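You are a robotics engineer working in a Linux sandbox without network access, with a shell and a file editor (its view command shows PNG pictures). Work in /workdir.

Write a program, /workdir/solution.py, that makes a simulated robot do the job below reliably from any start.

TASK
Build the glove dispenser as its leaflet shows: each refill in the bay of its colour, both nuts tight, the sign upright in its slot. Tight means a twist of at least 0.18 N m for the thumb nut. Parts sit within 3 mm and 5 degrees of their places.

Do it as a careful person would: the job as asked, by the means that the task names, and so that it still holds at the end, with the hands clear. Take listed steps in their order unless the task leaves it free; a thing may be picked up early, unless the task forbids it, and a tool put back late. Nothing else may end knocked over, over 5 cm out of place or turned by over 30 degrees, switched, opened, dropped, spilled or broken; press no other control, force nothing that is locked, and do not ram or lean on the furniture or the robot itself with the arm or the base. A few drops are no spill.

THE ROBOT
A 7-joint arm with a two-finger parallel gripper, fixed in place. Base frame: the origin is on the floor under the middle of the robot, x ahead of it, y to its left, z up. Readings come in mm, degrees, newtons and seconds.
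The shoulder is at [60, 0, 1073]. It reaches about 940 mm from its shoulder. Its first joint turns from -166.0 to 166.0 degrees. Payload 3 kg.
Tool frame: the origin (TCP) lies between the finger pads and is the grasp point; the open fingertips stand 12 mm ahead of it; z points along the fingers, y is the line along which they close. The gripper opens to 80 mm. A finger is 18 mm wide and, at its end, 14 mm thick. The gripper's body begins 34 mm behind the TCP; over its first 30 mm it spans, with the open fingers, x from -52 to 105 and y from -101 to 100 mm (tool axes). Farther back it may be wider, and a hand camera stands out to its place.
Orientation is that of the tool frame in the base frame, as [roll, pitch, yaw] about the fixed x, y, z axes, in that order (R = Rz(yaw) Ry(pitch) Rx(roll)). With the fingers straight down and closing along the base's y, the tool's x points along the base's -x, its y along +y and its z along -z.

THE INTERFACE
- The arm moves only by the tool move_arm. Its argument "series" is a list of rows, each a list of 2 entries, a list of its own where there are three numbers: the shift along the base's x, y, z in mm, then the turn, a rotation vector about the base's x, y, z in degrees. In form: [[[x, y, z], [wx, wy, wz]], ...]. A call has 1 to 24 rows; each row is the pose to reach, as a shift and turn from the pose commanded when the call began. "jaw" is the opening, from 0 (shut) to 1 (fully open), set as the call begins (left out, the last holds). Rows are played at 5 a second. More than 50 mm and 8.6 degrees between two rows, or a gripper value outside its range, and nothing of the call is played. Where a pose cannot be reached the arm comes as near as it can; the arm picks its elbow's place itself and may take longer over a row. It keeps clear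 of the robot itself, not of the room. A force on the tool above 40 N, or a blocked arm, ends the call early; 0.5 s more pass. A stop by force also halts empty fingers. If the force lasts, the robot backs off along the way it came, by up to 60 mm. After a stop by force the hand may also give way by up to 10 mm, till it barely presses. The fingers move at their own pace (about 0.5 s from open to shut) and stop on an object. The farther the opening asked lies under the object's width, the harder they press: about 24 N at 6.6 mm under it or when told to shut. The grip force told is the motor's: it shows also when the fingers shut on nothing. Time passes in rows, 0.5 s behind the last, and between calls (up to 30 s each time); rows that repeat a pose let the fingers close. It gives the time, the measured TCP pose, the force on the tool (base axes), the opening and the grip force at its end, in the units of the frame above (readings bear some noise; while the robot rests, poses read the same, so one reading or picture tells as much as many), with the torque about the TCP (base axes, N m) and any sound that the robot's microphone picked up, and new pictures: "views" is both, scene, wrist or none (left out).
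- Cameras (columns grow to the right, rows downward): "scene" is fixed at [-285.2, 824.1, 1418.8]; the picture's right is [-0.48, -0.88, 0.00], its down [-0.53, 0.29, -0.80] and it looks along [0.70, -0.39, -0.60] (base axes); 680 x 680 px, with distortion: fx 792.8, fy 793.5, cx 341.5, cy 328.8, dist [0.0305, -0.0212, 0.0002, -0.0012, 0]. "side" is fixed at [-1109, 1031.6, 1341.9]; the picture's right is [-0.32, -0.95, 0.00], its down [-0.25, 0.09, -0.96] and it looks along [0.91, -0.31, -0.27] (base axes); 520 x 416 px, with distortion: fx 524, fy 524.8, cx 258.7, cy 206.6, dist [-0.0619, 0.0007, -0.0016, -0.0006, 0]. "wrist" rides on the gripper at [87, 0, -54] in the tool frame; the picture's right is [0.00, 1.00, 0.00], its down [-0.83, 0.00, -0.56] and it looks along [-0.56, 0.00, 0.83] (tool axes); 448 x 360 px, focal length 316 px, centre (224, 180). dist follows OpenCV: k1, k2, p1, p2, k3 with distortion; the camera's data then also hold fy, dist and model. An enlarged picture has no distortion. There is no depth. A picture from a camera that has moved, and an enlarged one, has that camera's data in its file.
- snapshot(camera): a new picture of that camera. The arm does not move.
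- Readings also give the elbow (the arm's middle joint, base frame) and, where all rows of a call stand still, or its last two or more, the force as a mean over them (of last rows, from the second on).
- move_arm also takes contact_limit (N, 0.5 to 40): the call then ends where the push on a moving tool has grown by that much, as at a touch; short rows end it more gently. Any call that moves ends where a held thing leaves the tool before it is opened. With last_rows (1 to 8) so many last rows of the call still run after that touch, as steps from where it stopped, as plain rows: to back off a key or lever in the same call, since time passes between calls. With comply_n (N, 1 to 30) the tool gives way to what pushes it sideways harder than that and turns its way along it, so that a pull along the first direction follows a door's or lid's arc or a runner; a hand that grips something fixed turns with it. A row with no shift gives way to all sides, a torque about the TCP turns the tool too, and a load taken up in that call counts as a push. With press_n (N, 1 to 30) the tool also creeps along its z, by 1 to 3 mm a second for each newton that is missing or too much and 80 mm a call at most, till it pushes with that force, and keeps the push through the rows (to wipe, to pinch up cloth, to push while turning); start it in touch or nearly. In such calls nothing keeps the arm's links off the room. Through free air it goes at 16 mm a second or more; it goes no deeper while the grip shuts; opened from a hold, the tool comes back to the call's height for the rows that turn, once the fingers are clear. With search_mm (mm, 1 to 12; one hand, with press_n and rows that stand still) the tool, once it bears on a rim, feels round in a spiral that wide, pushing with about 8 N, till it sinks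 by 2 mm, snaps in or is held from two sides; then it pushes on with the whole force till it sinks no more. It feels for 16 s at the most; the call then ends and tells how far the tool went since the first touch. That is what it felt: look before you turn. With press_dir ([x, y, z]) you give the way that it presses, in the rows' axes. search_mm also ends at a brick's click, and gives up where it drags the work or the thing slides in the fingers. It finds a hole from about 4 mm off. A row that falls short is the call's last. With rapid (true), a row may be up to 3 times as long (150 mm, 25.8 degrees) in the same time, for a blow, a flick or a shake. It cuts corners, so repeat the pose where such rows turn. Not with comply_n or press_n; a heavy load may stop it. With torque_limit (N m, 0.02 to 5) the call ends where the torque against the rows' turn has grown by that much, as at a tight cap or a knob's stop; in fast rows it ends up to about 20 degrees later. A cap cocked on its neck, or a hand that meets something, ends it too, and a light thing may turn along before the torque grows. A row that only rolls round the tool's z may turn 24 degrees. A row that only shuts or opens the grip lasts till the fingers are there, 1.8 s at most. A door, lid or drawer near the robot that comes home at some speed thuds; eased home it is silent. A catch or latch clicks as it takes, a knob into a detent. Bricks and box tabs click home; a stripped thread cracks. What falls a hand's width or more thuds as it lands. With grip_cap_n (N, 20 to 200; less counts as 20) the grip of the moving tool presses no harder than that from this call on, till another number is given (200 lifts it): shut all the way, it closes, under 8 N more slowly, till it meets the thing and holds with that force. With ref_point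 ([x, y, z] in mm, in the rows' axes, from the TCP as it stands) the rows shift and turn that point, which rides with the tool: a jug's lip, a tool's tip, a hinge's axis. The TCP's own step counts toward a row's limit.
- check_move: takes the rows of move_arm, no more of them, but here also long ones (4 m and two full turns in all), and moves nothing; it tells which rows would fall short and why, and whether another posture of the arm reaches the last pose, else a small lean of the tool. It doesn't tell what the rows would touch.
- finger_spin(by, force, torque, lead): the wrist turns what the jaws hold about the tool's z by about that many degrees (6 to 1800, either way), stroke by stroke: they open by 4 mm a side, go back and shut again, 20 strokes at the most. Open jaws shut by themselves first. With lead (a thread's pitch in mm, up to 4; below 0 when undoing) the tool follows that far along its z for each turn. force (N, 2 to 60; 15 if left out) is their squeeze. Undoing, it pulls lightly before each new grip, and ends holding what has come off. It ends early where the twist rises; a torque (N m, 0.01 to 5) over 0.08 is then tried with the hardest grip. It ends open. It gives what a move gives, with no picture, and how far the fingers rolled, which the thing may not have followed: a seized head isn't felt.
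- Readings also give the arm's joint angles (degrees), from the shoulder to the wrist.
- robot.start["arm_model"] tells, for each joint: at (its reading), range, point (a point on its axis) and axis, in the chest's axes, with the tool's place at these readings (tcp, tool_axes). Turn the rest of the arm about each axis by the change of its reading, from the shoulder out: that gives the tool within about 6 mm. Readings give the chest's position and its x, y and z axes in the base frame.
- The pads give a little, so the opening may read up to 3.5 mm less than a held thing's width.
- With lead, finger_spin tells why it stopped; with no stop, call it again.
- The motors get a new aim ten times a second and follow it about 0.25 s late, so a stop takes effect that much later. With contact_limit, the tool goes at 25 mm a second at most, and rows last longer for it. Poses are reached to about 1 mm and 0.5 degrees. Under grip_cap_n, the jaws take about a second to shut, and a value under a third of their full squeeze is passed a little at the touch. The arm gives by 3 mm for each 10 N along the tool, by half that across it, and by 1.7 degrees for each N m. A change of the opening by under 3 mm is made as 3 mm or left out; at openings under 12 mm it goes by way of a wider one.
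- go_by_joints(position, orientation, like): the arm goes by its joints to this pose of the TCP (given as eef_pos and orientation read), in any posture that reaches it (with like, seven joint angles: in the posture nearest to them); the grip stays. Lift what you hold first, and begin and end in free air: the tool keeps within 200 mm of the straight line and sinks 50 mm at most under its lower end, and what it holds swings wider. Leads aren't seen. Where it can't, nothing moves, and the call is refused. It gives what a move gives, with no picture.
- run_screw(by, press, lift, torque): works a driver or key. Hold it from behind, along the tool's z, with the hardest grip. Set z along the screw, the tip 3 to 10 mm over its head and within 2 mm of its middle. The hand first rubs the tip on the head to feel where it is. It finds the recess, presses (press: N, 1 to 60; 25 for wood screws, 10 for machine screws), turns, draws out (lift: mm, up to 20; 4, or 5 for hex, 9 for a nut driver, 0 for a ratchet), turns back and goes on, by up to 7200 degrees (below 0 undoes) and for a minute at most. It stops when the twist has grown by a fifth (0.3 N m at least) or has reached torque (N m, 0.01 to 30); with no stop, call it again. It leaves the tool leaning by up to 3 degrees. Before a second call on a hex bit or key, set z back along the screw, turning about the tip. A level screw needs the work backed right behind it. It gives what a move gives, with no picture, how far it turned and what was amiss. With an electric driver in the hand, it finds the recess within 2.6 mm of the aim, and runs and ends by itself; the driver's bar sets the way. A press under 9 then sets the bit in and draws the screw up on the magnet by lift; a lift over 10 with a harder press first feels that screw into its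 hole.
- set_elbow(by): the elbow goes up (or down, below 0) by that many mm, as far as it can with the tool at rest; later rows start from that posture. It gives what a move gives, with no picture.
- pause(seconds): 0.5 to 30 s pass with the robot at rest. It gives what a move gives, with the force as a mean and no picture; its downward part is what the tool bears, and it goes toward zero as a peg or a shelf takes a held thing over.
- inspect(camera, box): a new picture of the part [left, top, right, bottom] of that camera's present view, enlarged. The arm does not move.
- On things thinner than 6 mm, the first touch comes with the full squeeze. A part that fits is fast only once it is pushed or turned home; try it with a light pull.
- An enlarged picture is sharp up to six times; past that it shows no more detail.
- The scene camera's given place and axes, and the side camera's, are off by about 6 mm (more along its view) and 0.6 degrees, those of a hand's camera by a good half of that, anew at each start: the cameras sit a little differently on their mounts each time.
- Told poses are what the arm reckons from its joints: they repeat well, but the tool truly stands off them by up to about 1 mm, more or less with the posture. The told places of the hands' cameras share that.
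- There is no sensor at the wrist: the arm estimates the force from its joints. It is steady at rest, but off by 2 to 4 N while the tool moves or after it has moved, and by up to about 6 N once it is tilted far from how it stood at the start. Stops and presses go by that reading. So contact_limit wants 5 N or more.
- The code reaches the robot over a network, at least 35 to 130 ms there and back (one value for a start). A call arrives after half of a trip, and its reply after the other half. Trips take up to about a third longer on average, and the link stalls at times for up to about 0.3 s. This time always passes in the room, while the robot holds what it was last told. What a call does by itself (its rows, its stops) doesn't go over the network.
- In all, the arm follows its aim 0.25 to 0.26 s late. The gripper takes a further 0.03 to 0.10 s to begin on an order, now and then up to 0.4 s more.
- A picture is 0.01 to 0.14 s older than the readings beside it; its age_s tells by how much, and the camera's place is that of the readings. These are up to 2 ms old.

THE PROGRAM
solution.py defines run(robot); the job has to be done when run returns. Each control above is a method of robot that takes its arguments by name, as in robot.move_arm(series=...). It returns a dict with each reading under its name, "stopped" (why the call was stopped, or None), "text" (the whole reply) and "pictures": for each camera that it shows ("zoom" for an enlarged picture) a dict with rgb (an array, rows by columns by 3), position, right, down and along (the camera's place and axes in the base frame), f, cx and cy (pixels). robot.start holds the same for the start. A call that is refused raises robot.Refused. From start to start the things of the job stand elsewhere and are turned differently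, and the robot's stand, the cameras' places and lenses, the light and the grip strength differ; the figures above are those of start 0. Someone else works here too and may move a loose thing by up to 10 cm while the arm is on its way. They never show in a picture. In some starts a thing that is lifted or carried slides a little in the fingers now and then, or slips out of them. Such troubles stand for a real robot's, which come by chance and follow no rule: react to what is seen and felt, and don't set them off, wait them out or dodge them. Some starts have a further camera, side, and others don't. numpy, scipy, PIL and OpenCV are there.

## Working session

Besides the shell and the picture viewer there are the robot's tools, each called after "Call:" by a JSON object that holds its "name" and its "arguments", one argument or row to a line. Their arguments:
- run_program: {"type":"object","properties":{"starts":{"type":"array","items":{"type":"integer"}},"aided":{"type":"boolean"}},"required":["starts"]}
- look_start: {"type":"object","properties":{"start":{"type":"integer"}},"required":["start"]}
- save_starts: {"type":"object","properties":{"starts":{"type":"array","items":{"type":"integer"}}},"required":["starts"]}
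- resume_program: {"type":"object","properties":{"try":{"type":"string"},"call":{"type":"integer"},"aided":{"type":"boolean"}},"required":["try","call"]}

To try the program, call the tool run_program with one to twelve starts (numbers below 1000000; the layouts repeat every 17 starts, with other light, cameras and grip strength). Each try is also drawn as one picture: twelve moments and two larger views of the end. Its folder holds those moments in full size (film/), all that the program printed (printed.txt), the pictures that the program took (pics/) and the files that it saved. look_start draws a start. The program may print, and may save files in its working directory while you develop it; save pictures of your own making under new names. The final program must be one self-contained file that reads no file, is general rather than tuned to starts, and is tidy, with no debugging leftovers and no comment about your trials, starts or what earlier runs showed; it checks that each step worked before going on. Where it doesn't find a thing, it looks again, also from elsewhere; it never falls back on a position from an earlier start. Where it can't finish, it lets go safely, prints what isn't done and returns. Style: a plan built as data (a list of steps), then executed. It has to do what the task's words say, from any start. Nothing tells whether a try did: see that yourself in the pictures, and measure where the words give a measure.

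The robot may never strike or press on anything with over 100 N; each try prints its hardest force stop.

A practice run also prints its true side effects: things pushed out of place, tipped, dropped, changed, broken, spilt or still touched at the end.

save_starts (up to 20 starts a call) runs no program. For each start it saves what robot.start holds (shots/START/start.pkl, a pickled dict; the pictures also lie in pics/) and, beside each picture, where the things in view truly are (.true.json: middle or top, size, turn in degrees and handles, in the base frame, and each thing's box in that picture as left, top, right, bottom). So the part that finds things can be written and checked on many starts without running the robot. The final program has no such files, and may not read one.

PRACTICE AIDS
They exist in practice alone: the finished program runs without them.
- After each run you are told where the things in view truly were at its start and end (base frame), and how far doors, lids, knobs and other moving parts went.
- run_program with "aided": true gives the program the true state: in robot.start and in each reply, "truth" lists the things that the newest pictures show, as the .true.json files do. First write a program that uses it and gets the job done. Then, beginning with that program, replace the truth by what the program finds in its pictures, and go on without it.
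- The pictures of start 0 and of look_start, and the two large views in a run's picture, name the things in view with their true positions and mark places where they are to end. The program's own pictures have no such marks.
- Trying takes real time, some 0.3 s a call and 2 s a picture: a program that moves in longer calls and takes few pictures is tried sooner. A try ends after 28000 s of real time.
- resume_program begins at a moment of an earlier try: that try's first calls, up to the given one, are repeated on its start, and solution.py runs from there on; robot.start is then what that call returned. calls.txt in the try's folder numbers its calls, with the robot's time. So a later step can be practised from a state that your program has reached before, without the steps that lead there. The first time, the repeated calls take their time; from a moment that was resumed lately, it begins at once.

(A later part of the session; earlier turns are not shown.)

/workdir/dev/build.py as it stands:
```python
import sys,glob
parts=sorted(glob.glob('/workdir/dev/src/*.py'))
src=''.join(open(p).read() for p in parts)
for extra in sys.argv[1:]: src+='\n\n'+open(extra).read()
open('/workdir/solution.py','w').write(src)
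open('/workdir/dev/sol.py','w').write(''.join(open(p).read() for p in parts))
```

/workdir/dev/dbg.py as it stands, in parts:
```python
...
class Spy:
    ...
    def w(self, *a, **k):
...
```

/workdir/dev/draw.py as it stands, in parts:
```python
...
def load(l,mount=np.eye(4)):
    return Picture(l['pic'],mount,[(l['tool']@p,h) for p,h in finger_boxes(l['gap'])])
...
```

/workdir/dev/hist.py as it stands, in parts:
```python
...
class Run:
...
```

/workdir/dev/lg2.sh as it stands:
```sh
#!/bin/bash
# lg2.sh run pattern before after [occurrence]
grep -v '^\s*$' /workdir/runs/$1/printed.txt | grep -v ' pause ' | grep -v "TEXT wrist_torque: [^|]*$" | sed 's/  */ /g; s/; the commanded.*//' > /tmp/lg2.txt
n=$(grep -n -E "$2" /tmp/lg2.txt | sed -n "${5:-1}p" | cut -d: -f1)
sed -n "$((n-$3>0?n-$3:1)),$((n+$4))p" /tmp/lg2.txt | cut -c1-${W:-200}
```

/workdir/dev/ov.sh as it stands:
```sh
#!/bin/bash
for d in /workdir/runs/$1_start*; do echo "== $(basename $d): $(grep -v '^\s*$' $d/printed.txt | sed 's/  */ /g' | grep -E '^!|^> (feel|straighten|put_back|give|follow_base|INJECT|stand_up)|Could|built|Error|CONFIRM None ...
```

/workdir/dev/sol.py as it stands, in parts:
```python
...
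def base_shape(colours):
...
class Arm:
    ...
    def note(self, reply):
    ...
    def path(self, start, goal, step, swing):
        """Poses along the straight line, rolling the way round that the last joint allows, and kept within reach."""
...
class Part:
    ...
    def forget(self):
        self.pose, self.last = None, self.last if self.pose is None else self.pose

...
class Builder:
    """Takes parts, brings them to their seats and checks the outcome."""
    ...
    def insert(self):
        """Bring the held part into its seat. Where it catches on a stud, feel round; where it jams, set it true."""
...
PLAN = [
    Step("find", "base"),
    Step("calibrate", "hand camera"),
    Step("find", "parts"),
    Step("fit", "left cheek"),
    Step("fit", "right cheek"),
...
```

Call:
{"name": "run_program", "arguments": {
  "starts": [49,51,52,70,57,58,59,61,62,63,64,65],
  "aided": true
}}

```text
start 49: the program ran to its end; ended at 1080 s after 697 calls; force stops 0; side effects: none; picture: runs/032_start49/film.png
truly, at the start (base frame, mm): dispenser base middle [498.0, 463.0, 774.0], turned 24.0 degrees; side cheek middle [198.0, 562.0, 760.0], turned -44.0 degrees; side cheek middle [255.0, 507.0, 760.0], turned -44.0 degrees; blue glove refill middle [288.0, 693.0, 760.0], turned -44.0 degrees; green glove refill middle [335.0, 647.0, 760.0], turned -44.0 degrees; orange glove refill middle [383.0, 601.0, 760.0], turned -44.0 degrees; keeper bar middle [604.0, 257.0, 729.0], turned 55.0 degrees; gloves sign middle [718.0, 258.0, 791.0], turned 55.0 degrees; thumb nut middle [642.0, 158.0, 731.0], turned -35.0 degrees; thumb nut middle [608.0, 109.0, 731.0], turned -35.0 degrees; dispenser fittings tray middle [644.0, 230.0, 729.0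], turned -35.0 degrees
truly, at the end (base frame, mm): dispenser base middle [499.0, 462.0, 774.0], turned 25.0 degrees; side cheek middle [400.0, 417.0, 768.0], turned 25.0 degrees; side cheek middle [599.0, 508.0, 768.0], turned 25.0 degrees; blue glove refill middle [445.0, 437.0, 768.0], turned 25.0 degrees; green glove refill middle [500.0, 463.0, 768.0], turned 25.0 degrees; orange glove refill middle [554.0, 488.0, 768.0], turned 25.0 degrees; keeper bar middle [481.0, 503.0, 810.0], turned -155.0 degrees; gloves sign middle [468.0, 530.0, 799.0], turned 25.0 degrees; thumb nut middle [579.0, 548.0, 822.0], turned 50.0 degrees; thumb nut middle [382.0, 456.0, 822.0], turned 151.0 degrees; dispenser fittings tray middle [644.0, 230.0, 729.0], turned -35.0 degrees
truly, parts that move: upper organiser drawer slides from 0 (shut) to 145 (open) mm: 0 at the start, 0 to 0 on the way, 0 at the end; lower organiser drawer slides from 0 (shut) to 145 (open) mm: 0 at the start, 0 to 0 on the way, 0 at the end

start 51: the program ran to its end; ended at 1134 s after 713 calls; force stops 0; side effects: none; picture: runs/032_start51/film.png
truly, at the start (base frame, mm): dispenser base middle [435.0, 480.0, 774.0], turned -47.0 degrees; side cheek middle [195.0, 643.0, 760.0], turned -41.0 degrees; side cheek middle [255.0, 591.0, 760.0], turned -41.0 degrees; blue glove refill middle [277.0, 778.0, 760.0], turned -41.0 degrees; green glove refill middle [327.0, 735.0, 760.0], turned -41.0 degrees; orange glove refill middle [377.0, 692.0, 760.0], turned -41.0 degrees; keeper bar middle [622.0, 352.0, 729.0], turned 37.0 degrees; gloves sign middle [730.0, 316.0, 791.0], turned 37.0 degrees; thumb nut middle [626.0, 245.0, 731.0], turned -53.0 degrees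; thumb nut middle [578.0, 209.0, 731.0], turned -53.0 degrees
truly, at the end (base frame, mm): dispenser base middle [434.0, 478.0, 774.0], turned -47.0 degrees; side cheek middle [361.0, 559.0, 768.0], turned 132.0 degrees; side cheek middle [508.0, 398.0, 768.0], turned 133.0 degrees; blue glove refill middle [394.0, 524.0, 768.0], turned -47.0 degrees; green glove refill middle [434.0, 479.0, 768.0], turned -47.0 degrees; orange glove refill middle [475.0, 435.0, 768.0], turned -47.0 degrees; keeper bar middle [467.0, 509.0, 810.0], turned 133.0 degrees; gloves sign middle [489.0, 529.0, 799.0], turned 133.0 degrees; thumb nut middle [541.0, 428.0, 822.0], turned 144.0 degrees; thumb nut middle [393.0, 588.0, 822.0], turned 90.0 degrees
truly, parts that move: upper organiser drawer slides from 0 (shut) to 145 (open) mm: 0 at the start, 0 to 0 on the way, 0 at the end; lower organiser drawer slides from 0 (shut) to 145 (open) mm: 0 at the start, 0 to 0 on the way, 0 at the end

start 52: the program ran to its end; ended at 1080 s after 703 calls; force stops 0; side effects: none; picture: runs/032_start52/film.png
truly, at the start (base frame, mm): dispenser base middle [266.0, 627.0, 774.0], turned 45.0 degrees; side cheek middle [-45.0, 710.0, 760.0], turned -47.0 degrees; side cheek middle [9.0, 651.0, 760.0], turned -47.0 degrees; blue glove refill middle [52.0, 834.0, 760.0], turned -47.0 degrees; green glove refill middle [97.0, 786.0, 760.0], turned -47.0 degrees; orange glove refill middle [141.0, 737.0, 760.0], turned -47.0 degrees; keeper bar middle [423.0, 500.0, 729.0], turned 39.0 degrees; gloves sign middle [532.0, 469.0, 791.0], turned 39.0 degrees; thumb nut middle [432.0, 394.0, 731.0], turned -51.0 degrees; thumb nut middle [386.0, 356.0, 731.0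], turned -51.0 degrees; dispenser fittings tray middle [453.0, 463.0, 729.0], turned -51.0 degrees
truly, at the end (base frame, mm): dispenser base middle [266.0, 627.0, 774.0], turned 45.0 degrees; side cheek middle [189.0, 550.0, 768.0], turned 44.0 degrees; side cheek middle [343.0, 704.0, 768.0], turned 45.0 degrees; blue glove refill middle [224.0, 585.0, 768.0], turned 45.0 degrees; green glove refill middle [266.0, 627.0, 768.0], turned 45.0 degrees; orange glove refill middle [309.0, 670.0, 768.0], turned 45.0 degrees; keeper bar middle [235.0, 659.0, 810.0], turned -135.0 degrees; gloves sign middle [213.0, 679.0, 800.0], turned 45.0 degrees; thumb nut middle [312.0, 735.0, 822.0], turned 129.0 degrees; thumb nut middle [158.0, 581.0, 822.0], turned 142.0 degrees
truly, parts that move: upper organiser drawer slides from 0 (shut) to 145 (open) mm: 0 at the start, 0 to 0 on the way, 0 at the end; lower organiser drawer slides from 0 (shut) to 145 (open) mm: 0 at the start, 0 to 0 on the way, 0 at the end

start 70: the program ran to its end; ended at 1047 s after 684 calls; force stops 0; side effects: none; picture: runs/032_start70/film.png
truly, at the start (base frame, mm): dispenser base middle [423.0, 446.0, 774.0], turned -46.0 degrees; side cheek middle [206.0, 652.0, 760.0], turned -46.0 degrees; side cheek middle [262.0, 594.0, 760.0], turned -46.0 degrees; blue glove refill middle [300.0, 779.0, 760.0], turned -46.0 degrees; green glove refill middle [346.0, 732.0, 760.0], turned -46.0 degrees; orange glove refill middle [392.0, 684.0, 760.0], turned -46.0 degrees; keeper bar middle [624.0, 339.0, 729.0], turned 54.0 degrees; gloves sign middle [737.0, 337.0, 791.0], turned 54.0 degrees; thumb nut middle [660.0, 239.0, 731.0], turned -36.0 degrees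; thumb nut middle [625.0, 190.0, 731.0], turned -36.0 degrees
truly, at the end (base frame, mm): dispenser base middle [423.0, 445.0, 774.0], turned -45.0 degrees; side cheek middle [346.0, 523.0, 768.0], turned 135.0 degrees; side cheek middle [499.0, 368.0, 768.0], turned 135.0 degrees; blue glove refill middle [381.0, 488.0, 768.0], turned -45.0 degrees; green glove refill middle [422.0, 445.0, 768.0], turned -45.0 degrees; orange glove refill middle [464.0, 403.0, 768.0], turned -45.0 degrees; keeper bar middle [454.0, 476.0, 810.0], turned 135.0 degrees; gloves sign middle [475.0, 498.0, 800.0], turned 135.0 degrees; thumb nut middle [531.0, 399.0, 822.0], turned -90.0 degrees; thumb nut middle [377.0, 554.0, 822.0], turned -122.0 degrees
truly, parts that move: upper organiser drawer slides from 0 (shut) to 145 (open) mm: 0 at the start, 0 to 0 on the way, 0 at the end; lower organiser drawer slides from 0 (shut) to 145 (open) mm: 0 at the start, 0 to 0 on the way, 0 at the end

start 57: the program ran to its end; ended at 1026 s after 635 calls; force stops 0; side effects: none; picture: runs/032_start57/film.png
truly, at the start (base frame, mm): dispenser base middle [469.0, 513.0, 774.0], turned -49.0 degrees; side cheek middle [178.0, 633.0, 760.0], turned -43.0 degrees; side cheek middle [236.0, 579.0, 760.0], turned -43.0 degrees; blue glove refill middle [265.0, 765.0, 760.0], turned -43.0 degrees; green glove refill middle [313.0, 720.0, 760.0], turned -43.0 degrees; orange glove refill middle [362.0, 675.0, 760.0], turned -43.0 degrees; keeper bar middle [635.0, 339.0, 729.0], turned 42.0 degrees; gloves sign middle [746.0, 313.0, 791.0], turned 42.0 degrees; thumb nut middle [649.0, 234.0, 731.0], turned -48.0 degrees; thumb nut middle [604.0, 194.0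, 731.0], turned -48.0 degrees
truly, at the end (base frame, mm): dispenser base middle [468.0, 510.0, 774.0], turned -49.0 degrees; side cheek middle [397.0, 593.0, 768.0], turned 131.0 degrees; side cheek middle [540.0, 427.0, 768.0], turned 131.0 degrees; blue glove refill middle [430.0, 556.0, 768.0], turned -49.0 degrees; green glove refill middle [468.0, 511.0, 768.0], turned -49.0 degrees; orange glove refill middle [508.0, 465.0, 768.0], turned -49.0 degrees; keeper bar middle [502.0, 539.0, 810.0], turned 131.0 degrees; gloves sign middle [525.0, 559.0, 799.0], turned 131.0 degrees; thumb nut middle [573.0, 456.0, 822.0], turned -96.0 degrees; thumb nut middle [430.0, 621.0, 822.0], turned 89.0 degrees
truly, parts that move: upper organiser drawer slides from 0 (shut) to 145 (open) mm: 0 at the start, 0 to 0 on the way, 0 at the end; lower organiser drawer slides from 0 (shut) to 145 (open) mm: 0 at the start, 0 to 0 on the way, 0 at the end

start 58: the program ran to its end; ended at 1034 s after 691 calls; force stops 0; side effects: none; picture: runs/032_start58/film.png
truly, at the start (base frame, mm): dispenser base middle [522.0, 491.0, 774.0], turned 40.0 degrees; side cheek middle [239.0, 629.0, 760.0], turned -44.0 degrees; side cheek middle [297.0, 573.0, 760.0], turned -44.0 degrees; blue glove refill middle [329.0, 759.0, 760.0], turned -44.0 degrees; green glove refill middle [376.0, 713.0, 760.0], turned -44.0 degrees; orange glove refill middle [424.0, 667.0, 760.0], turned -44.0 degrees; keeper bar middle [658.0, 315.0, 729.0], turned 59.0 degrees; gloves sign middle [771.0, 322.0, 791.0], turned 59.0 degrees; thumb nut middle [701.0, 218.0, 731.0], turned -31.0 degrees; thumb nut middle [670.0, 166.0, 731.0], turned -31.0 degrees
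truly, at the end (base frame, mm): dispenser base middle [521.0, 491.0, 774.0], turned 40.0 degrees; side cheek middle [439.0, 420.0, 768.0], turned 40.0 degrees; side cheek middle [605.0, 561.0, 768.0], turned 41.0 degrees; blue glove refill middle [477.0, 452.0, 768.0], turned 41.0 degrees; green glove refill middle [522.0, 490.0, 768.0], turned 41.0 degrees; orange glove refill middle [567.0, 530.0, 768.0], turned 41.0 degrees; keeper bar middle [493.0, 525.0, 810.0], turned 41.0 degrees; gloves sign middle [473.0, 548.0, 799.0], turned 41.0 degrees; thumb nut middle [576.0, 595.0, 822.0], turned 111.0 degrees; thumb nut middle [410.0, 454.0, 822.0], turned 172.0 degrees
truly, parts that move: upper organiser drawer slides from 0 (shut) to 145 (open) mm: 0 at the start, 0 to 0 on the way, 0 at the end; lower organiser drawer slides from 0 (shut) to 145 (open) mm: 0 at the start, 0 to 0 on the way, 0 at the end

start 59: the program ran to its end; ended at 1198 s after 750 calls; force stops 0; side effects: none; picture: runs/032_start59/film.png
truly, at the start (base frame, mm): dispenser base middle [476.0, 438.0, 774.0], turned 29.0 degrees; side cheek middle [282.0, 650.0, 760.0], turned -47.0 degrees; side cheek middle [337.0, 591.0, 760.0], turned -47.0 degrees; blue glove refill middle [378.0, 776.0, 760.0], turned -47.0 degrees; green glove refill middle [423.0, 728.0, 760.0], turned -47.0 degrees; orange glove refill middle [468.0, 680.0, 760.0], turned -47.0 degrees; keeper bar middle [652.0, 264.0, 729.0], turned 41.0 degrees; gloves sign middle [762.0, 237.0, 791.0], turned 41.0 degrees; thumb nut middle [665.0, 158.0, 731.0], turned -49.0 degrees; thumb nut middle [620.0, 119.0, 731.0], turned -49.0 degrees; dispenser fittings tray middle [684.0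, 228.0, 729.0], turned -49.0 degrees
truly, at the end (base frame, mm): dispenser base middle [476.0, 437.0, 774.0], turned 29.0 degrees; side cheek middle [380.0, 384.0, 768.0], turned 29.0 degrees; side cheek middle [572.0, 488.0, 768.0], turned 29.0 degrees; blue glove refill middle [424.0, 408.0, 768.0], turned 28.0 degrees; green glove refill middle [477.0, 437.0, 768.0], turned 29.0 degrees; orange glove refill middle [529.0, 466.0, 768.0], turned 29.0 degrees; keeper bar middle [455.0, 476.0, 810.0], turned -152.0 degrees; gloves sign middle [441.0, 503.0, 800.0], turned 29.0 degrees; thumb nut middle [551.0, 528.0, 822.0], turned -85.0 degrees; thumb nut middle [359.0, 424.0, 822.0], turned 126.0 degrees; dispenser fittings tray middle [684.0, 228.0, 729.0], turned -49.0 degrees
truly, parts that move: upper organiser drawer slides from 0 (shut) to 145 (open) mm: 0 at the start, 0 to 0 on the way, 0 at the end; lower organiser drawer slides from 0 (shut) to 145 (open) mm: 0 at the start, 0 to 0 on the way, 0 at the end

start 61: the program ran to its end; ended at 1031 s after 665 calls; force stops 0; side effects: none; picture: runs/032_start61/film.png
truly, at the start (base frame, mm): dispenser base middle [382.0, 492.0, 774.0], turned -157.0 degrees; side cheek middle [96.0, 637.0, 760.0], turned -47.0 degrees; side cheek middle [150.0, 578.0, 760.0], turned -47.0 degrees; blue glove refill middle [192.0, 762.0, 760.0], turned -47.0 degrees; green glove refill middle [237.0, 714.0, 760.0], turned -47.0 degrees; orange glove refill middle [282.0, 665.0, 760.0], turned -47.0 degrees; keeper bar middle [527.0, 295.0, 729.0], turned 28.0 degrees; gloves sign middle [628.0, 242.0, 791.0], turned 28.0 degrees; thumb nut middle [515.0, 189.0, 731.0], turned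 -62.0 degrees; thumb nut middle [462.0, 161.0, 731.0], turned -62.0 degrees; refill tray middle [180.0, 660.0, 725.0], turned -47.0 degrees; packet of large gloves middle [119.0, 886.0, 723.0], its own corners [[104.0, 740.0, 721.0], [182.0, 826.0, 720.0], [58.0, 950.0, 720.0], [-26.0, 872.0, 726.0]], 75% lying open
truly, at the end (base frame, mm): dispenser base middle [383.0, 492.0, 774.0], turned -156.0 degrees; side cheek middle [482.0, 537.0, 768.0], turned 24.0 degrees; side cheek middle [282.0, 449.0, 768.0], turned 24.0 degrees; blue glove refill middle [438.0, 516.0, 768.0], turned 24.0 degrees; green glove refill middle [383.0, 492.0, 768.0], turned 24.0 degrees; orange glove refill middle [327.0, 469.0, 768.0], turned 24.0 degrees; keeper bar middle [400.0, 453.0, 810.0], turned 24.0 degrees; gloves sign middle [413.0, 425.0, 799.0], turned -156.0 degrees; thumb nut middle [301.0, 408.0, 822.0], turned 41.0 degrees; thumb nut middle [500.0, 496.0, 822.0], turned -67.0 degrees; refill tray middle [180.0, 660.0, 725.0], turned -47.0 degrees; packet of large gloves middle [119.0, 886.0, 723.0], its own corners [[104.0, 740.0, 721.0], [182.0, 826.0, 720.0], [58.0, 950.0, 720.0], [-26.0, 872.0, 726.0]], 75% lying open
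truly, parts that move: upper organiser drawer slides from 0 (shut) to 145 (open) mm: 0 at the start, 0 to 0 on the way, 0 at the end; lower organiser drawer slides from 0 (shut) to 145 (open) mm: 0 at the start, 0 to 0 on the way, 0 at the end

start 62: the program ran to its end; ended at 1088 s after 688 calls; force stops 0; side effects: none; picture: runs/032_start62/film.png
truly, at the start (base frame, mm): dispenser base middle [318.0, 563.0, 774.0], turned -48.0 degrees; side cheek middle [6.0, 664.0, 760.0], turned -48.0 degrees; side cheek middle [59.0, 605.0, 760.0], turned -48.0 degrees; blue glove refill middle [104.0, 788.0, 760.0], turned -48.0 degrees; green glove refill middle [148.0, 739.0, 760.0], turned -48.0 degrees; orange glove refill middle [192.0, 690.0, 760.0], turned -48.0 degrees; keeper bar middle [479.0, 406.0, 729.0], turned 39.0 degrees; gloves sign middle [588.0, 374.0, 791.0], turned 39.0 degrees; thumb nut middle [487.0, 300.0, 731.0], turned -51.0 degrees; thumb nut middle [440.0, 263.0, 731.0], turned -51.0 degrees; dispenser fittings tray middle [509.0, 369.0, 729.0], turned -51.0 degrees; loose stack of plastic gloves middle [730.0, 238.0, 723.0], its own corners [[642.0, 245.0, 722.0], [734.0, 150.0, 723.0], [826.0, 255.0, 723.0], [719.0, 333.0, 722.0]], 100% lying open
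truly, at the end (base frame, mm): dispenser base middle [318.0, 562.0, 774.0], turned -48.0 degrees; side cheek middle [245.0, 643.0, 768.0], turned 132.0 degrees; side cheek middle [392.0, 482.0, 768.0], turned -48.0 degrees; blue glove refill middle [278.0, 605.0, 768.0], turned -48.0 degrees; green glove refill middle [318.0, 562.0, 768.0], turned 132.0 degrees; orange glove refill middle [358.0, 518.0, 768.0], turned 132.0 degrees; keeper bar middle [351.0, 591.0, 810.0], turned 132.0 degrees; gloves sign middle [373.0, 612.0, 800.0], turned 132.0 degrees; thumb nut middle [424.0, 511.0, 822.0], turned -83.0 degrees; thumb nut middle [277.0, 672.0, 822.0], turned 90.0 degrees; dispenser fittings tray middle [509.0, 369.0, 729.0], turned -51.0 degrees; loose stack of plastic gloves middle [730.0, 238.0, 723.0], its own corners [[642.0, 245.0, 722.0], [734.0, 150.0, 723.0], [826.0, 255.0, 723.0], [719.0, 333.0, 722.0]], 100% lying open
truly, parts that move: upper organiser drawer slides from 0 (shut) to 145 (open) mm: 0 at the start, 0 to 0 on the way, 0 at the end; lower organiser drawer slides from 0 (shut) to 145 (open) mm: 0 at the start, 0 to 0 on the way, 0 at the end

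start 63: the program ran to its end; ended at 1443 s after 856 calls; force stops 0; side effects: none; picture: runs/032_start63/film.png
truly, at the start (base frame, mm): dispenser base middle [297.0, 554.0, 774.0], turned -155.0 degrees; side cheek middle [15.0, 692.0, 760.0], turned -47.0 degrees; side cheek middle [70.0, 634.0, 760.0], turned -47.0 degrees; blue glove refill middle [111.0, 818.0, 760.0], turned -47.0 degrees; green glove refill middle [156.0, 770.0, 760.0], turned -47.0 degrees; orange glove refill middle [202.0, 722.0, 760.0], turned -47.0 degrees; keeper bar middle [423.0, 342.0, 729.0], turned 51.0 degrees; gloves sign middle [536.0, 335.0, 791.0], turned 51.0 degrees; thumb nut middle [454.0, 240.0, 731.0], turned -39.0 degrees; thumb nut middle [416.0, 193.0, 731.0], turned -39.0 degrees; dispenser fittings tray middle [460.0, 312.0, 729.0], turned -39.0 degrees
truly, at the end (base frame, mm): dispenser base middle [297.0, 554.0, 774.0], turned -155.0 degrees; side cheek middle [198.0, 508.0, 768.0], turned 26.0 degrees; side cheek middle [397.0, 600.0, 768.0], turned -155.0 degrees; blue glove refill middle [352.0, 579.0, 768.0], turned 25.0 degrees; green glove refill middle [298.0, 554.0, 768.0], turned 25.0 degrees; orange glove refill middle [243.0, 528.0, 768.0], turned 25.0 degrees; keeper bar middle [316.0, 515.0, 810.0], turned 25.0 degrees; gloves sign middle [329.0, 487.0, 799.0], turned -155.0 degrees; thumb nut middle [217.0, 467.0, 822.0], turned 48.0 degrees; thumb nut middle [414.0, 560.0, 822.0], turned -51.0 degrees; dispenser fittings tray middle [460.0, 312.0, 729.0], turned -39.0 degrees
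truly, parts that move: upper organiser drawer slides from 0 (shut) to 145 (open) mm: 0 at the start, 0 to 0 on the way, 0 at the end; lower organiser drawer slides from 0 (shut) to 145 (open) mm: 0 at the start, 0 to 0 on the way, 0 at the end

start 64: the program ran to its end; ended at 1105 s after 696 calls; force stops 0; side effects: none; picture: runs/032_start64/film.png
truly, at the start (base frame, mm): dispenser base middle [442.0, 470.0, 774.0], turned -49.0 degrees; side cheek middle [209.0, 657.0, 760.0], turned -41.0 degrees; side cheek middle [270.0, 605.0, 760.0], turned -41.0 degrees; blue glove refill middle [291.0, 792.0, 760.0], turned -41.0 degrees; green glove refill middle [341.0, 749.0, 760.0], turned -41.0 degrees; orange glove refill middle [391.0, 706.0, 760.0], turned -41.0 degrees; keeper bar middle [621.0, 326.0, 729.0], turned 48.0 degrees; gloves sign middle [733.0, 313.0, 791.0], turned 48.0 degrees; thumb nut middle [647.0, 223.0, 731.0], turned -42.0 degrees; thumb nut middle [607.0, 178.0, 731.0], turned -42.0 degrees; refill tray middle [290.0, 690.0, 725.0], turned -41.0 degrees
truly, at the end (base frame, mm): dispenser base middle [442.0, 470.0, 774.0], turned -50.0 degrees; side cheek middle [373.0, 554.0, 768.0], turned 130.0 degrees; side cheek middle [511.0, 386.0, 768.0], turned 129.0 degrees; blue glove refill middle [404.0, 517.0, 768.0], turned -50.0 degrees; green glove refill middle [442.0, 471.0, 768.0], turned -50.0 degrees; orange glove refill middle [481.0, 424.0, 768.0], turned -51.0 degrees; keeper bar middle [476.0, 498.0, 810.0], turned 130.0 degrees; gloves sign middle [500.0, 518.0, 799.0], turned 130.0 degrees; thumb nut middle [546.0, 414.0, 822.0], turned -109.0 degrees; thumb nut middle [406.0, 582.0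, 822.0], turned 81.0 degrees; refill tray middle [290.0, 690.0, 725.0], turned -41.0 degrees
truly, parts that move: upper organiser drawer slides from 0 (shut) to 145 (open) mm: 0 at the start, 0 to 0 on the way, 0 at the end; lower organiser drawer slides from 0 (shut) to 145 (open) mm: 0 at the start, 0 to 0 on the way, 0 at the end

start 65: the program ran to its end; ended at 1037 s after 651 calls; force stops 0; side effects: none; picture: runs/032_start65/film.png
truly, at the start (base frame, mm): dispenser base middle [421.0, 531.0, 774.0], turned -39.0 degrees; side cheek middle [126.0, 660.0, 760.0], turned -45.0 degrees; side cheek middle [183.0, 604.0, 760.0], turned -45.0 degrees; blue glove refill middle [218.0, 789.0, 760.0], turned -45.0 degrees; green glove refill middle [265.0, 742.0, 760.0], turned -45.0 degrees; orange glove refill middle [312.0, 696.0, 760.0], turned -45.0 degrees; keeper bar middle [571.0, 348.0, 729.0], turned 52.0 degrees; gloves sign middle [684.0, 342.0, 791.0], turned 52.0 degrees; thumb nut middle [603.0, 247.0, 731.0], turned -38.0 degrees; thumb nut middle [566.0, 200.0, 731.0], turned -38.0 degrees
truly, at the end (base frame, mm): dispenser base middle [421.0, 531.0, 774.0], turned -40.0 degrees; side cheek middle [337.0, 601.0, 768.0], turned 140.0 degrees; side cheek middle [504.0, 461.0, 768.0], turned 140.0 degrees; blue glove refill middle [374.0, 570.0, 768.0], turned -40.0 degrees; green glove refill middle [421.0, 531.0, 768.0], turned -40.0 degrees; orange glove refill middle [467.0, 493.0, 768.0], turned 140.0 degrees; keeper bar middle [450.0, 565.0, 810.0], turned 140.0 degrees; gloves sign middle [468.0, 589.0, 799.0], turned 140.0 degrees; thumb nut middle [532.0, 495.0, 822.0], turned -90.0 degrees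; thumb nut middle [365.0, 635.0, 822.0], turned -147.0 degrees
truly, parts that move: upper organiser drawer slides from 0 (shut) to 145 (open) mm: 0 at the start, 0 to 0 on the way, 0 at the end; lower organiser drawer slides from 0 (shut) to 145 (open) mm: 0 at the start, 0 to 0 on the way, 0 at the end
```

```bash
cd /workdir && dev/ov.sh 032 20 | cut -c1-700; grep -c "left the tool" runs/032*/printed.txt
```

```text
== 032_start49: CONFIRM None|The dispenser is built.|
== 032_start51: ! line_up: stopped in row 4: the held thing left the tool|! surround: the thumb nut is not where it was|The dispenser is built.|
== 032_start52: The dispenser is built.|
== 032_start57: The dispenser is built.|
== 032_start58: > straighten|The dispenser is built.|
== 032_start59: ! surround: the blue refill is not where it was|The dispenser is built.|
== 032_start61: The dispenser is built.|
== 032_start62: ! surround: the blue refill is not where it was|The dispenser is built.|
== 032_start63: ! surround: the green refill is not where it was|! line_up: stopped in row 5: the held thing left the tool|2 > stand_up orange refill|! take: stopped in row 5: the held thing left the tool|> straighten|The dispenser is built.|
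== 032_start64: > straighten|The dispenser is built.|
== 032_start65: > straighten|> feel_round|> straighten|The dispenser is built.|
== 032_start70: > straighten|The dispenser is built.|
runs/032_start49/printed.txt:0
runs/032_start51/printed.txt:3
runs/032_start52/printed.txt:0
runs/032_start57/printed.txt:0
runs/032_start58/printed.txt:0
runs/032_start59/printed.txt:0
runs/032_start61/printed.txt:0
runs/032_start62/printed.txt:0
runs/032_start63/printed.txt:6
runs/032_start64/printed.txt:0
runs/032_start65/printed.txt:0
runs/032_start70/printed.txt:0
```

View /workdir/runs/032_start63/film.png

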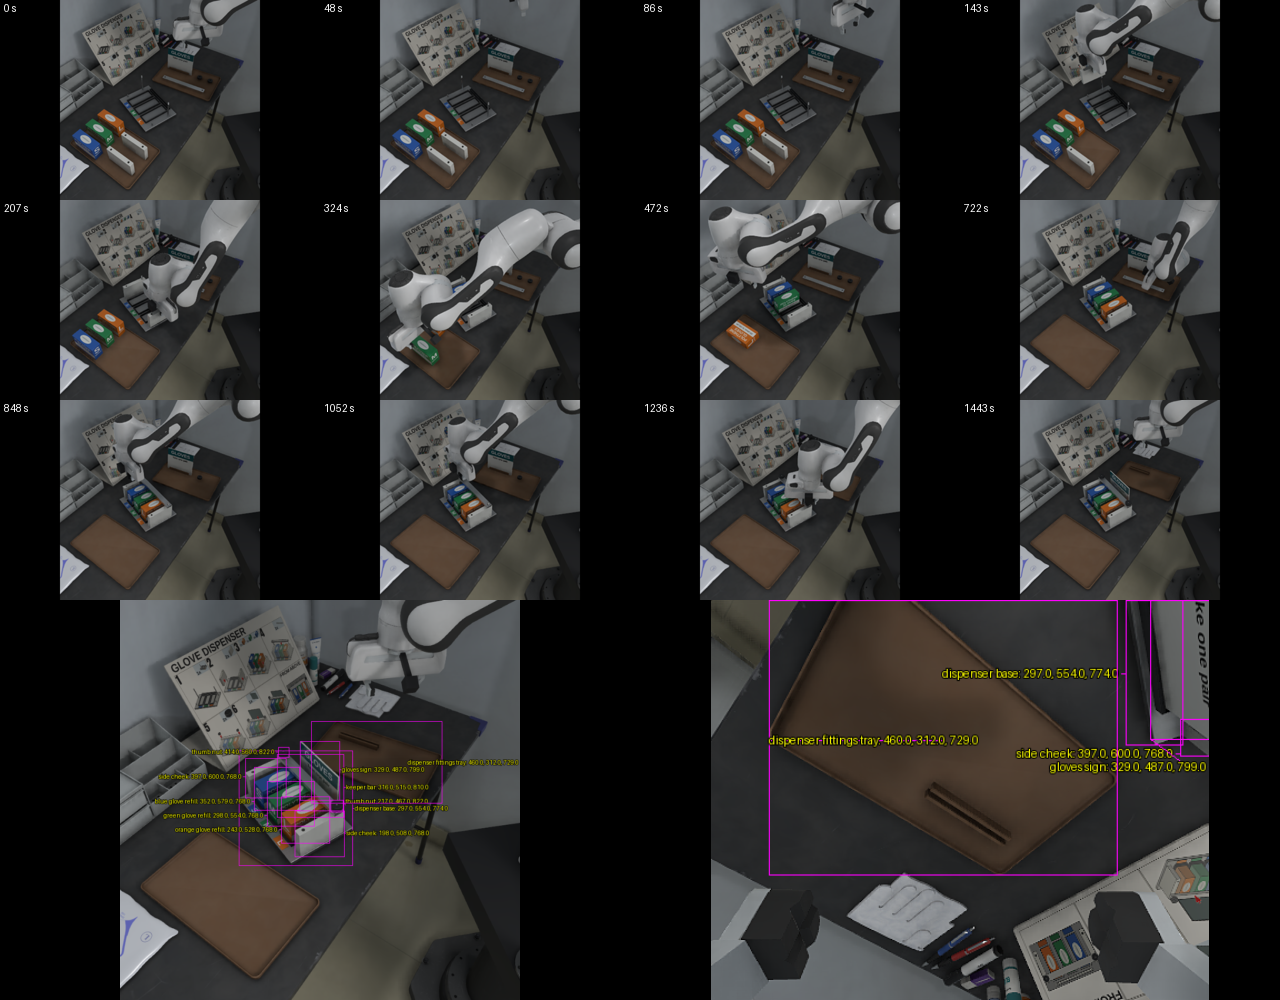

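```bash
cd /workdir && head -c 1800 dev/tq2.py; echo; W=170 dev/lg2.sh 031_start49 '^! line_up' 4 8; grep -n -m3 -A0 "spot_fallen x" runs/031_start49/printed.txt | cut -c1-100; sed -n 225,245p runs/031_start49/calls.txt | cut -c1-120
```

```text
import numpy as np
from scipy.spatial.transform import Rotation
def run(robot):
    def head(r):
        R = Rotation.from_euler("xyz", r["orientation"], degrees=True).as_matrix(); return round(np.degrees(np.arctan2(R[1,0],R[0,0])),1)
    def nut():
        r = robot.snapshot(camera="wrist")
        ts = [t for t in r["truth"] if "nut" in t["name"]]
        return min(ts, key=lambda t: np.linalg.norm(np.array(t["centre"][:2]) - [539, 432]))["yaw"]
    def roll(a, step=20, **kw):
        n = int(np.ceil(abs(a)/step)); 
        return robot.move_arm(series=[[[0,0,0],[0,0,a*(k+1)/n]] for k in range(n)], **kw)
    def jaw(g): return robot.move_arm(series=[[[0,0,0],[0,0,0]]]*3, jaw=g/80)
    def to(q):
        r = jaw(38); return roll(r["joint angles"][6] - q)
    to(-100); jaw(0); roll(160); to(-100); 
    print("loose", nut())
    for lim in (0.05, 0.1, 0.14, 0.18, 0.22, 0.26, 0.3, 0.35, 0.4, 0.5):
        to(-60); a = jaw(0); r = roll(-96, 4, torque_limit=lim)
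        print(lim, "turned", round((head(r)-head(a)+180)%360-180,1), "nut", nut(), r["stopped"], r["wrist_torque"][2], a["wrist_torque"][2], r["finger_gap"])
    for rep in range(2):
        to(-60); a = jaw(0 if rep == 0 else 38); v = [roll(-5) for _ in range(24)]
        z = np.array([r["wrist_torque"][2] for r in v]); print("steps", rep, z.mean().round(3), z.tolist(), [r["finger_gap"] for r in v], nut())

> line_up
 TRUE keeper bar [609.0, 236.0, 736.0] 55.0 90
 #243 t304 move_a 6 [[0.0, 0.0, 136.6], [0.0, 0.0, 0.0]] -> [581.5, 224.2, 895.2] F[1.7, 1.0, -0.8] g0.0/30.5 q[-4, 18, 26, 128, -7, 30, -29] stopped in row 5: the held t
 TEXT wrist_torque: [-0.15, 0.15, -0.18] | stopped in row 5: the held thing left the tool
! line_up: Trouble stopped in row 5: the held thing left the tool
> recover
 #245 t306 move_a 2 [[0.0, 0.0, 0.0], [0.0, 0.0, 0.0]] {'jaw': 0.15} -> [581.5, 224.2, 895.2] F[2.0, 1.5, -0.3] g12.0/0.1 q[-4, 18, 26, 128, -7, 30, -29] 
 #246 t307 move_a 1 [[0.0, 0.0, 5.0], [0.0, 0.0, 0.0]] -> [581.4, 224.1, 900.5] F[3.6, 2.2, -1.8] g12.0/0.3 q[-4, 17, 26, 128, -6, 31, -30] 
> fit keeper bar
> survey
 #247 t309 move_a 7 [[75.1, 11.0, 121.7], [-13.9, 16.9, -33.5]] {'jaw': 1.0} -> [656.9, 235.0, 1022.3] F[2.2, -0.1, -0.6] g79.9/0.1 q[7, 29, 19, 84, -8, 83, 5] 
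> confirm thumb nut
 #250 t314 move_a 7 [[-90.0, -190.1, 9.4], [1.4, -1.5, 34.8]] {'jaw': 1.0} -> [566.4, 44.7, 1031.3] F[1.7, 1.5, -0.5] g79.9/0.0 q[-8, 0, 16, 123, -10, 65, -44] 
440: FIT53 spot_fallen x5 sup 0.61 col 1.00 seen 1.00 moved [-0.67  0.84 -0.44  0.04  2.48 -0.76] at
441: FIT54 spot_fallen x5 sup 0.68 col 1.00 seen 1.00 moved [ 2.48 -0.72 -1.88 -0.01  8.45  2.65] at
442: FIT55 spot_fallen x5 sup 0.42 col 1.00 seen 1.00 moved [10.49  0.27  2.5  -0.08 -6.49  0.93] at
225 282.1 s move_arm
226 283.5 s move_arm
227 285.1 s move_arm
228 286.3 s move_arm
229 287.5 s move_arm
230 288.6 s pause
231 288.7 s snapshot
232 291.9 s move_arm
233 293.3 s move_arm
234 294.4 s pause
235 294.5 s snapshot
236 296.2 s move_arm
237 297.2 s pause
238 297.3 s snapshot
239 298.4 s move_arm
240 299.6 s move_arm
241 300.8 s move_arm
242 302.4 s move_arm
243 304.0 s move_arm
244 305.1 s pause
245 306.3 s move_arm
```

```bash
cd /workdir && cat > dev/mkresume.py <<'EOF'
"""mkresume.py run fit_index step_index start_pkl -> /tmp/res.py (append after dbg)"""
import sys,pickle,base64,zlib,numpy as np
name,k,step,spk=sys.argv[1],int(sys.argv[2]),int(sys.argv[3]),sys.argv[4]
st=pickle.load(open(f'/workdir/runs/{name}/states.pkl','rb'))[k]
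start=pickle.load(open(spk,'rb')); w=dict(start['pictures']['wrist']); w['rgb']=np.zeros((360,448,3),np.uint8)
start={k:v for k,v in start.items() if k not in('pictures','truth')}; start['pictures']={'wrist':w}
keep={k:st[k] for k in('mount','base','colours','parts','homes')}
blob=base64.b64encode(zlib.compress(pickle.dumps((start,keep)))).decode()
open('/tmp/res.py','w').write(f'''
import base64, zlib
START0, ST = pickle.loads(zlib.decompress(base64.b64decode("{blob}")))
del PLAN[:{step}]
_init2 = Builder.__init__
def _resumed(self, robot):
    now = robot.start; robot.start = START0
    _init2(self, robot); self.arm.note(now); be = self.bench
    be.mount, be.base, be.colours = ST["mount"], ST["base"], ST["colours"]; be.base_shape = base_shape(be.colours)
    free = list(be.parts)
    for (n, pose, last, grip, seat), h in zip(ST["parts"], ST["homes"]):
        p = next(p for p in free if p.kind.name == n); free.remove(p); p.pose, p.last, p.seat, p.home = pose, last, seat, h
        if seat is None: p.forget()
Builder.__init__ = _resumed
''')
EOF
ls shots
```

```text
0
1
10
11
12
13
14
15
16
2
3
4
5
6
7
8
9
```

Call:
{"name": "save_starts", "arguments": {
  "starts": [49,51,70]
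}}

```text
shots/49: start.pkl, pics/000_scene.true.json, pics/000_wrist.true.json, pics/000_side.true.json
shots/51: start.pkl, pics/000_scene.true.json, pics/000_wrist.true.json, pics/000_side.true.json
shots/70: start.pkl, pics/000_scene.true.json, pics/000_wrist.true.json, pics/000_side.true.json
```

```bash
cd /workdir && python dev/mkresume.py 031_start49 53 8 shots/49/start.pkl && python dev/build.py dev/dbg.py /tmp/res.py && python - <<'EOF'
import pickle
st=pickle.load(open('/workdir/runs/031_start49/states.pkl','rb'))[53]
for p in st['parts']: print(p[0], [x is not None for x in p[1:]])
EOF
```

```text
sign [True, True, False, False]
blue refill [True, True, False, True]
green refill [True, True, False, True]
orange refill [True, True, False, True]
cheek [True, True, False, True]
cheek [True, True, False, True]
keeper bar [False, True, False, False]
thumb nut [True, True, False, False]
thumb nut [True, True, False, False]
```

Call:
{"name": "resume_program", "arguments": {
  "try": "runs/031_start49",
  "call": 246,
  "aided": true
}}

```text
start 49: the program ran to its end; ended at 1097 s after 411 calls; force stops 0; side effects: none; picture: runs/034_start49/film.png
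truly, at the start (base frame, mm): dispenser base middle [498.0, 463.0, 774.0], turned 24.0 degrees; side cheek middle [198.0, 562.0, 760.0], turned -44.0 degrees; side cheek middle [255.0, 507.0, 760.0], turned -44.0 degrees; blue glove refill middle [288.0, 693.0, 760.0], turned -44.0 degrees; green glove refill middle [335.0, 647.0, 760.0], turned -44.0 degrees; orange glove refill middle [383.0, 601.0, 760.0], turned -44.0 degrees; keeper bar middle [604.0, 257.0, 729.0], turned 55.0 degrees; gloves sign middle [718.0, 258.0, 791.0], turned 55.0 degrees; thumb nut middle [642.0, 158.0, 731.0], turned -35.0 degrees; thumb nut middle [608.0, 109.0, 731.0], turned -35.0 degrees; dispenser fittings tray middle [644.0, 230.0, 729.0], turned -35.0 degrees
truly, at the end (base frame, mm): dispenser base middle [499.0, 462.0, 774.0], turned 25.0 degrees; side cheek middle [598.0, 507.0, 768.0], turned 25.0 degrees; side cheek middle [400.0, 414.0, 768.0], turned 25.0 degrees; blue glove refill middle [445.0, 436.0, 768.0], turned 25.0 degrees; green glove refill middle [499.0, 462.0, 768.0], turned 25.0 degrees; orange glove refill middle [554.0, 487.0, 768.0], turned 25.0 degrees; keeper bar middle [481.0, 502.0, 810.0], turned 25.0 degrees; gloves sign middle [467.0, 529.0, 799.0], turned 25.0 degrees; thumb nut middle [579.0, 548.0, 822.0], turned 50.0 degrees; thumb nut middle [381.0, 455.0, 822.0], turned -171.0 degrees; dispenser fittings tray middle [644.0, 230.0, 729.0], turned -35.0 degrees
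truly, parts that move: upper organiser drawer slides from 0 (shut) to 145 (open) mm: 0 at the start, 0 to 0 on the way, 0 at the end; lower organiser drawer slides from 0 (shut) to 145 (open) mm: 0 at the start, 0 to 0 on the way, 0 at the end
```

```bash
cd /workdir && dev/ov.sh 034 20 | cut -c1-700; W=170 dev/lg2.sh 034_start49 '^> topple' 4 22; ls runs | tail -4
```

```text
== 034_start49: The dispenser is built.|
 FIT4 spot_fallen x5 sup 0.40 col 1.00 seen 1.00 moved [14.09 2.48 1.74 -0.03 -3.23 -0.77] at [600.14 222.33 734.4 ] yaw -71.17 pics [19, 22, 25]
 FIT5 spot_fallen x5 sup 0.31 col 1.00 seen 1.00 moved [ 1.01 -0.01 1.03 0.15 -4.57 -0.75] at [597.04 224.59 767.94] yaw 40.28 pics [19, 22, 25]
 FALLEN (array([610.4 , 237.31, 736.19]), array([-1. , 0. , 0.08]))
 PARTS [('sign', [718.3, 259.6, 791.4]), ('keeper bar', [610.4, 237.3, 736.2]), ('thumb nut', [643.0, 159.2, 732.1]), ('thumb nut', [609.0, 109.8, 731.9])]
> topple keeper bar
 #26 t375 move_a 4 [[33.5, -43.8, -71.7], [-2.6, -3.3, 11.6]] {'jaw': 1.0} -> [585.3, 254.6, 892.4] F[2.0, -0.2, 1.4] g79.9/0.0 q[10, 21, 16, 120, -8, 40, 66] 
 #27 t380 move_a 4 [[0.5, -0.1, -100.2], [-0.3, -0.0, -0.1]] {'jaw': 1.0, 'contact_limit': 12} -> [586.5, 254.6, 792.0] F[1.2, 0.5, -1.0] g79.9/0.1 q[12, 33, 13, 118, -14
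 #28 t381 move_a 2 [[0.0, 0.0, 0.0], [0.0, 0.0, 0.0]] {'jaw': 0.0} -> [586.1, 255.1, 792.2] F[0.6, 1.0, -0.5] g0.0/26.0 q[12, 33, 13, 118, -15, 30, 71] 
 #29 t382 move_a 2 [[-0.2, -0.4, -0.0], [0.0, 0.0, 0.0]] -> [586.3, 253.8, 792.2] F[1.5, 1.4, -0.3] g0.0/26.5 q[12, 33, 13, 118, -15, 30, 71] 
 #30 t383 move_a 2 [[-0.3, 0.4, -0.0], [0.0, 0.0, 0.0]] -> [586.1, 255.0, 792.3] F[1.6, 0.9, -1.0] g0.0/25.9 q[12, 33, 13, 118, -15, 30, 71] 
 #31 t384 move_a 2 [[-0.2, -0.3, -0.0], [0.0, 0.0, 0.0]] -> [585.4, 254.7, 792.2] F[2.6, 1.8, -0.5] g0.0/25.8 q[12, 33, 13, 118, -15, 30, 71] 
 #32 t385 move_a 2 [[0.2, -0.1, -0.0], [0.0, 0.0, 0.0]] -> [585.4, 254.7, 792.1] F[2.6, 1.8, -0.4] g0.0/25.7 q[12, 33, 13, 118, -15, 30, 71] 
 #33 t386 move_a 2 [[0.2, -0.1, 0.0], [0.0, 0.0, 0.0]] -> [585.4, 254.7, 792.1] F[2.6, 1.7, -0.5] g0.0/26.1 q[12, 33, 13, 118, -15, 30, 71] 
 #34 t387 move_a 2 [[0.2, -0.1, 0.0], [0.0, 0.0, 0.0]] -> [586.5, 254.5, 792.0] F[2.6, 2.0, -0.8] g0.0/26.1 q[12, 33, 13, 118, -15, 30, 71] 
 #35 t388 move_a 2 [[-0.7, 0.4, 0.0], [0.0, 0.0, 0.0]] -> [585.4, 254.5, 792.2] F[2.6, 1.4, 0.0] g0.0/26.4 q[12, 33, 13, 118, -15, 30, 71] 
 #36 t390 move_a 9 [[-0.0, -0.0, -40.0], [0.0, 0.0, 0.0]] {'contact_limit': 7} -> [585.6, 254.3, 752.0] F[2.2, -0.1, 0.8] g0.0/26.5 q[14, 39, 11, 117, -16, 26, 72] 
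 TRUE keeper bar [623.0, 227.0, 729.0] 55.0 180
 #37 t393 move_a 11 [[29.7, -20.4, 0.2], [0.2, -0.0, -0.0]] {'contact_limit': 12} -> [615.2, 234.3, 751.9] F[2.4, 1.5, 0.2] g0.0/25.6 q[11, 41, 11, 113, -15, 28, 68] 
 #38 t394 move_a 4 [[0.0, 0.0, 30.0], [0.0, 0.0, 0.0]] -> [615.3, 234.5, 782.7] F[1.6, 2.0, -1.6] g0.0/25.7 q[10, 37, 12, 114, -14, 31, 67] 
 #40 t397 move_a 2 [[0.0, 0.0, 0.0], [0.0, 0.0, 0.0]] {'jaw': 0.15} -> [615.4, 234.5, 782.5] F[1.5, 2.0, -1.7] g12.0/0.0 q[10, 37, 12, 114, -14, 31, 67] 
 #41 t400 move_a 14 [[0.0, 0.0, 109.3], [0.0, 0.0, 0.0]] -> [614.6, 233.5, 891.4] F[0.8, -1.0, -0.5] g12.0/0.1 q[7, 24, 17, 116, -10, 42, 64] 
> survey
 #42 t402 move_a 9 [[-65.6, -23.0, 130.8], [1.3, 14.6, 58.0]] {'jaw': 1.0} -> [548.7, 211.4, 1022.2] F[1.6, 0.3, 1.8] g79.9/0.1 q[-2, 9, 27, 113, -4, 73, 3] 
> spot_fallen keeper bar
 #45 t406 move_a 3 [[50.8, 21.0, 27.3], [-3.9, 9.3, 0.2]] {'jaw': 1.0} -> [600.0, 231.9, 1049.6] F[-0.1, -0.9, 1.9] g79.9/0.1 q[2, 26, 26, 86, -9, 94, 6] 
 #49 t438 move_a 11 [[25.1, -90.0, -98.9], [17.6, -11.2, 68.0]] {'jaw': 1.0} -> [625.3, 141.8, 951.1] F[2.3, 0.4, -2.2] g79.9/0.1 q[-17, 17, 33, 118, -18, 50, -65] 
 #52 t444 move_a 20 [[-58.8, 145.7, -0.2], [0.6, -0.1, -140.1]] {'jaw': 1.0} -> [566.4, 288.0, 950.7] F[2.0, 1.4, -1.4] g79.9/0.1 q[9, 15, 21, 118, -2, 48, 78] 
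032_start64
032_start65
032_start70
034_start49
```

```bash
cd /workdir && W=170 dev/lg2.sh 034_start49 '^> spot_fallen' 0 22 2 | grep -v "^ #" | cut -c1-170; cat > /tmp/t.py <<'EOF'
import sys; sys.path.insert(0,'/workdir/dev')
from sg3 import *
r=Run('034_start49'); print(list(r.files.items())[:12])
EOF
python /tmp/t.py | cut -c1-600; head -3 runs/034_start49/calls.txt; ls runs/034_start49/pics | head -20
```

```text
> spot_fallen keeper bar
 FIT6 spot_fallen x5 sup 0.55 col 1.00 seen 1.00 moved [-0.09 -2.65 -0.87 3.47 -1.31 -0.27] at [624.01 227.8 724.72] yaw 145.08 pics [48, 51, 54]
 FIT7 spot_fallen x5 sup 0.78 col 1.00 seen 1.00 moved [ 0.26 0.7 -2.86 -1.87 -9.43 0.42] at [623.96 228.03 728.64] yaw 145.20 pics [48, 51, 54]
 FIT8 spot_fallen x5 sup 0.43 col 1.00 seen 1.00 moved [ 2.94 -0.27 1.12 -0.13 -3.77 2.38] at [618.4 232.57 725.48] yaw -65.65 pics [48, 51, 54]
 FIT9 spot_fallen x5 sup 0.45 col 1.00 seen 1.00 moved [ 0.14 0.64 -3.61 0.37 -2.04 0.08] at [624.46 231.3 740.67] yaw -34.94 pics [48, 51, 54]
 FIT10 spot_fallen x5 sup 0.42 col 1.00 seen 1.00 moved [-0.88 -0.23 -2.28 -1.48 7.75 0.18] at [624.57 231.08 742.35] yaw 145.71 pics [48, 51, 54]
 FIT11 spot_fallen x5 sup 0.42 col 1.00 seen 1.00 moved [ 0.89 0.24 -2.28 1.47 -7.74 0.17] at [624.58 231.07 742.35] yaw -34.30 pics [48, 51, 54]
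 FALLEN (array([623.96, 228.03, 728.64]), array([-0.01, -0. , 1. ]))
 PARTS [('sign', [718.3, 259.6, 791.4]), ('keeper bar', [624.0, 228.0, 728.6]), ('thumb nut', [643.0, 159.2, 732.1]), ('thumb nut', [609.0, 109.8, 731.9])]
 GRASP keeper bar cost 1.20 gap 42.0 grip [ 0. 50. 9.] pitch 0 posture [223.5 -35.93] [193.69 27.85]
> surround keeper bar
 GRASP keeper bar cost 1.20 gap 42.0 grip [ 0. 50. 9.] pitch 0 posture [223.5 -35.93] [193.69 27.85]
 TRUE marker pen [1006.0, 200.0, 729.0] -42.0 0
 FIT12 see_loose x1 sup 1.00 col 1.00 seen 0.82 moved [-0.03 -0.48 -0.06 -0.15 0.06 -0.07] at [624.26 228.41 728.59] yaw 145.13 pics [59]
 GRASP keeper bar cost 0.97 gap 42.0 grip [ 0. 50. 9.] pitch 0 posture [223.13 -35.84] [193.69 27.85]
 FIT13 see_loose x1 sup 1.00 col 1.00 seen 0.58 moved [ 0.17 0.09 0.05 -0.09 -0.03 -0. ] at [624.07 228.43 728.63] yaw 145.13 pics [62]
[(2, '/workdir/runs/034_start49/pics/286_wrist.png'), (6, '/workdir/runs/034_start49/pics/289_wrist.png'), (9, '/workdir/runs/034_start49/pics/292_wrist.png'), (13, '/workdir/runs/034_start49/pics/295_wrist.png'), (16, '/workdir/runs/034_start49/pics/299_wrist.png'), (19, '/workdir/runs/034_start49/pics/303_wrist.png'), (21, '/workdir/runs/034_start49/pics/307_wrist.png'), (22, '/workdir/runs/034_start49/pics/310_wrist.png'), (23, '/workdir/runs/034_start49/pics/331_wrist.png'), (26, '/workdir/runs/034_start49/pics/335_wrist.png'), (30, '/workdir/runs/034_start49/pics/339_wrist.png'), (33, '/w
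1 1.0 s move_arm
2 1.1 s snapshot
3 4.9 s move_arm
286_wrist.json
286_wrist.png
289_wrist.json
289_wrist.png
292_wrist.json
292_wrist.png
295_wrist.json
295_wrist.png
299_wrist.json
299_wrist.png
303_wrist.json
303_wrist.png
307_wrist.json
307_wrist.png
310_wrist.json
310_wrist.png
331_wrist.json
331_wrist.png
335_wrist.json
335_wrist.png
```

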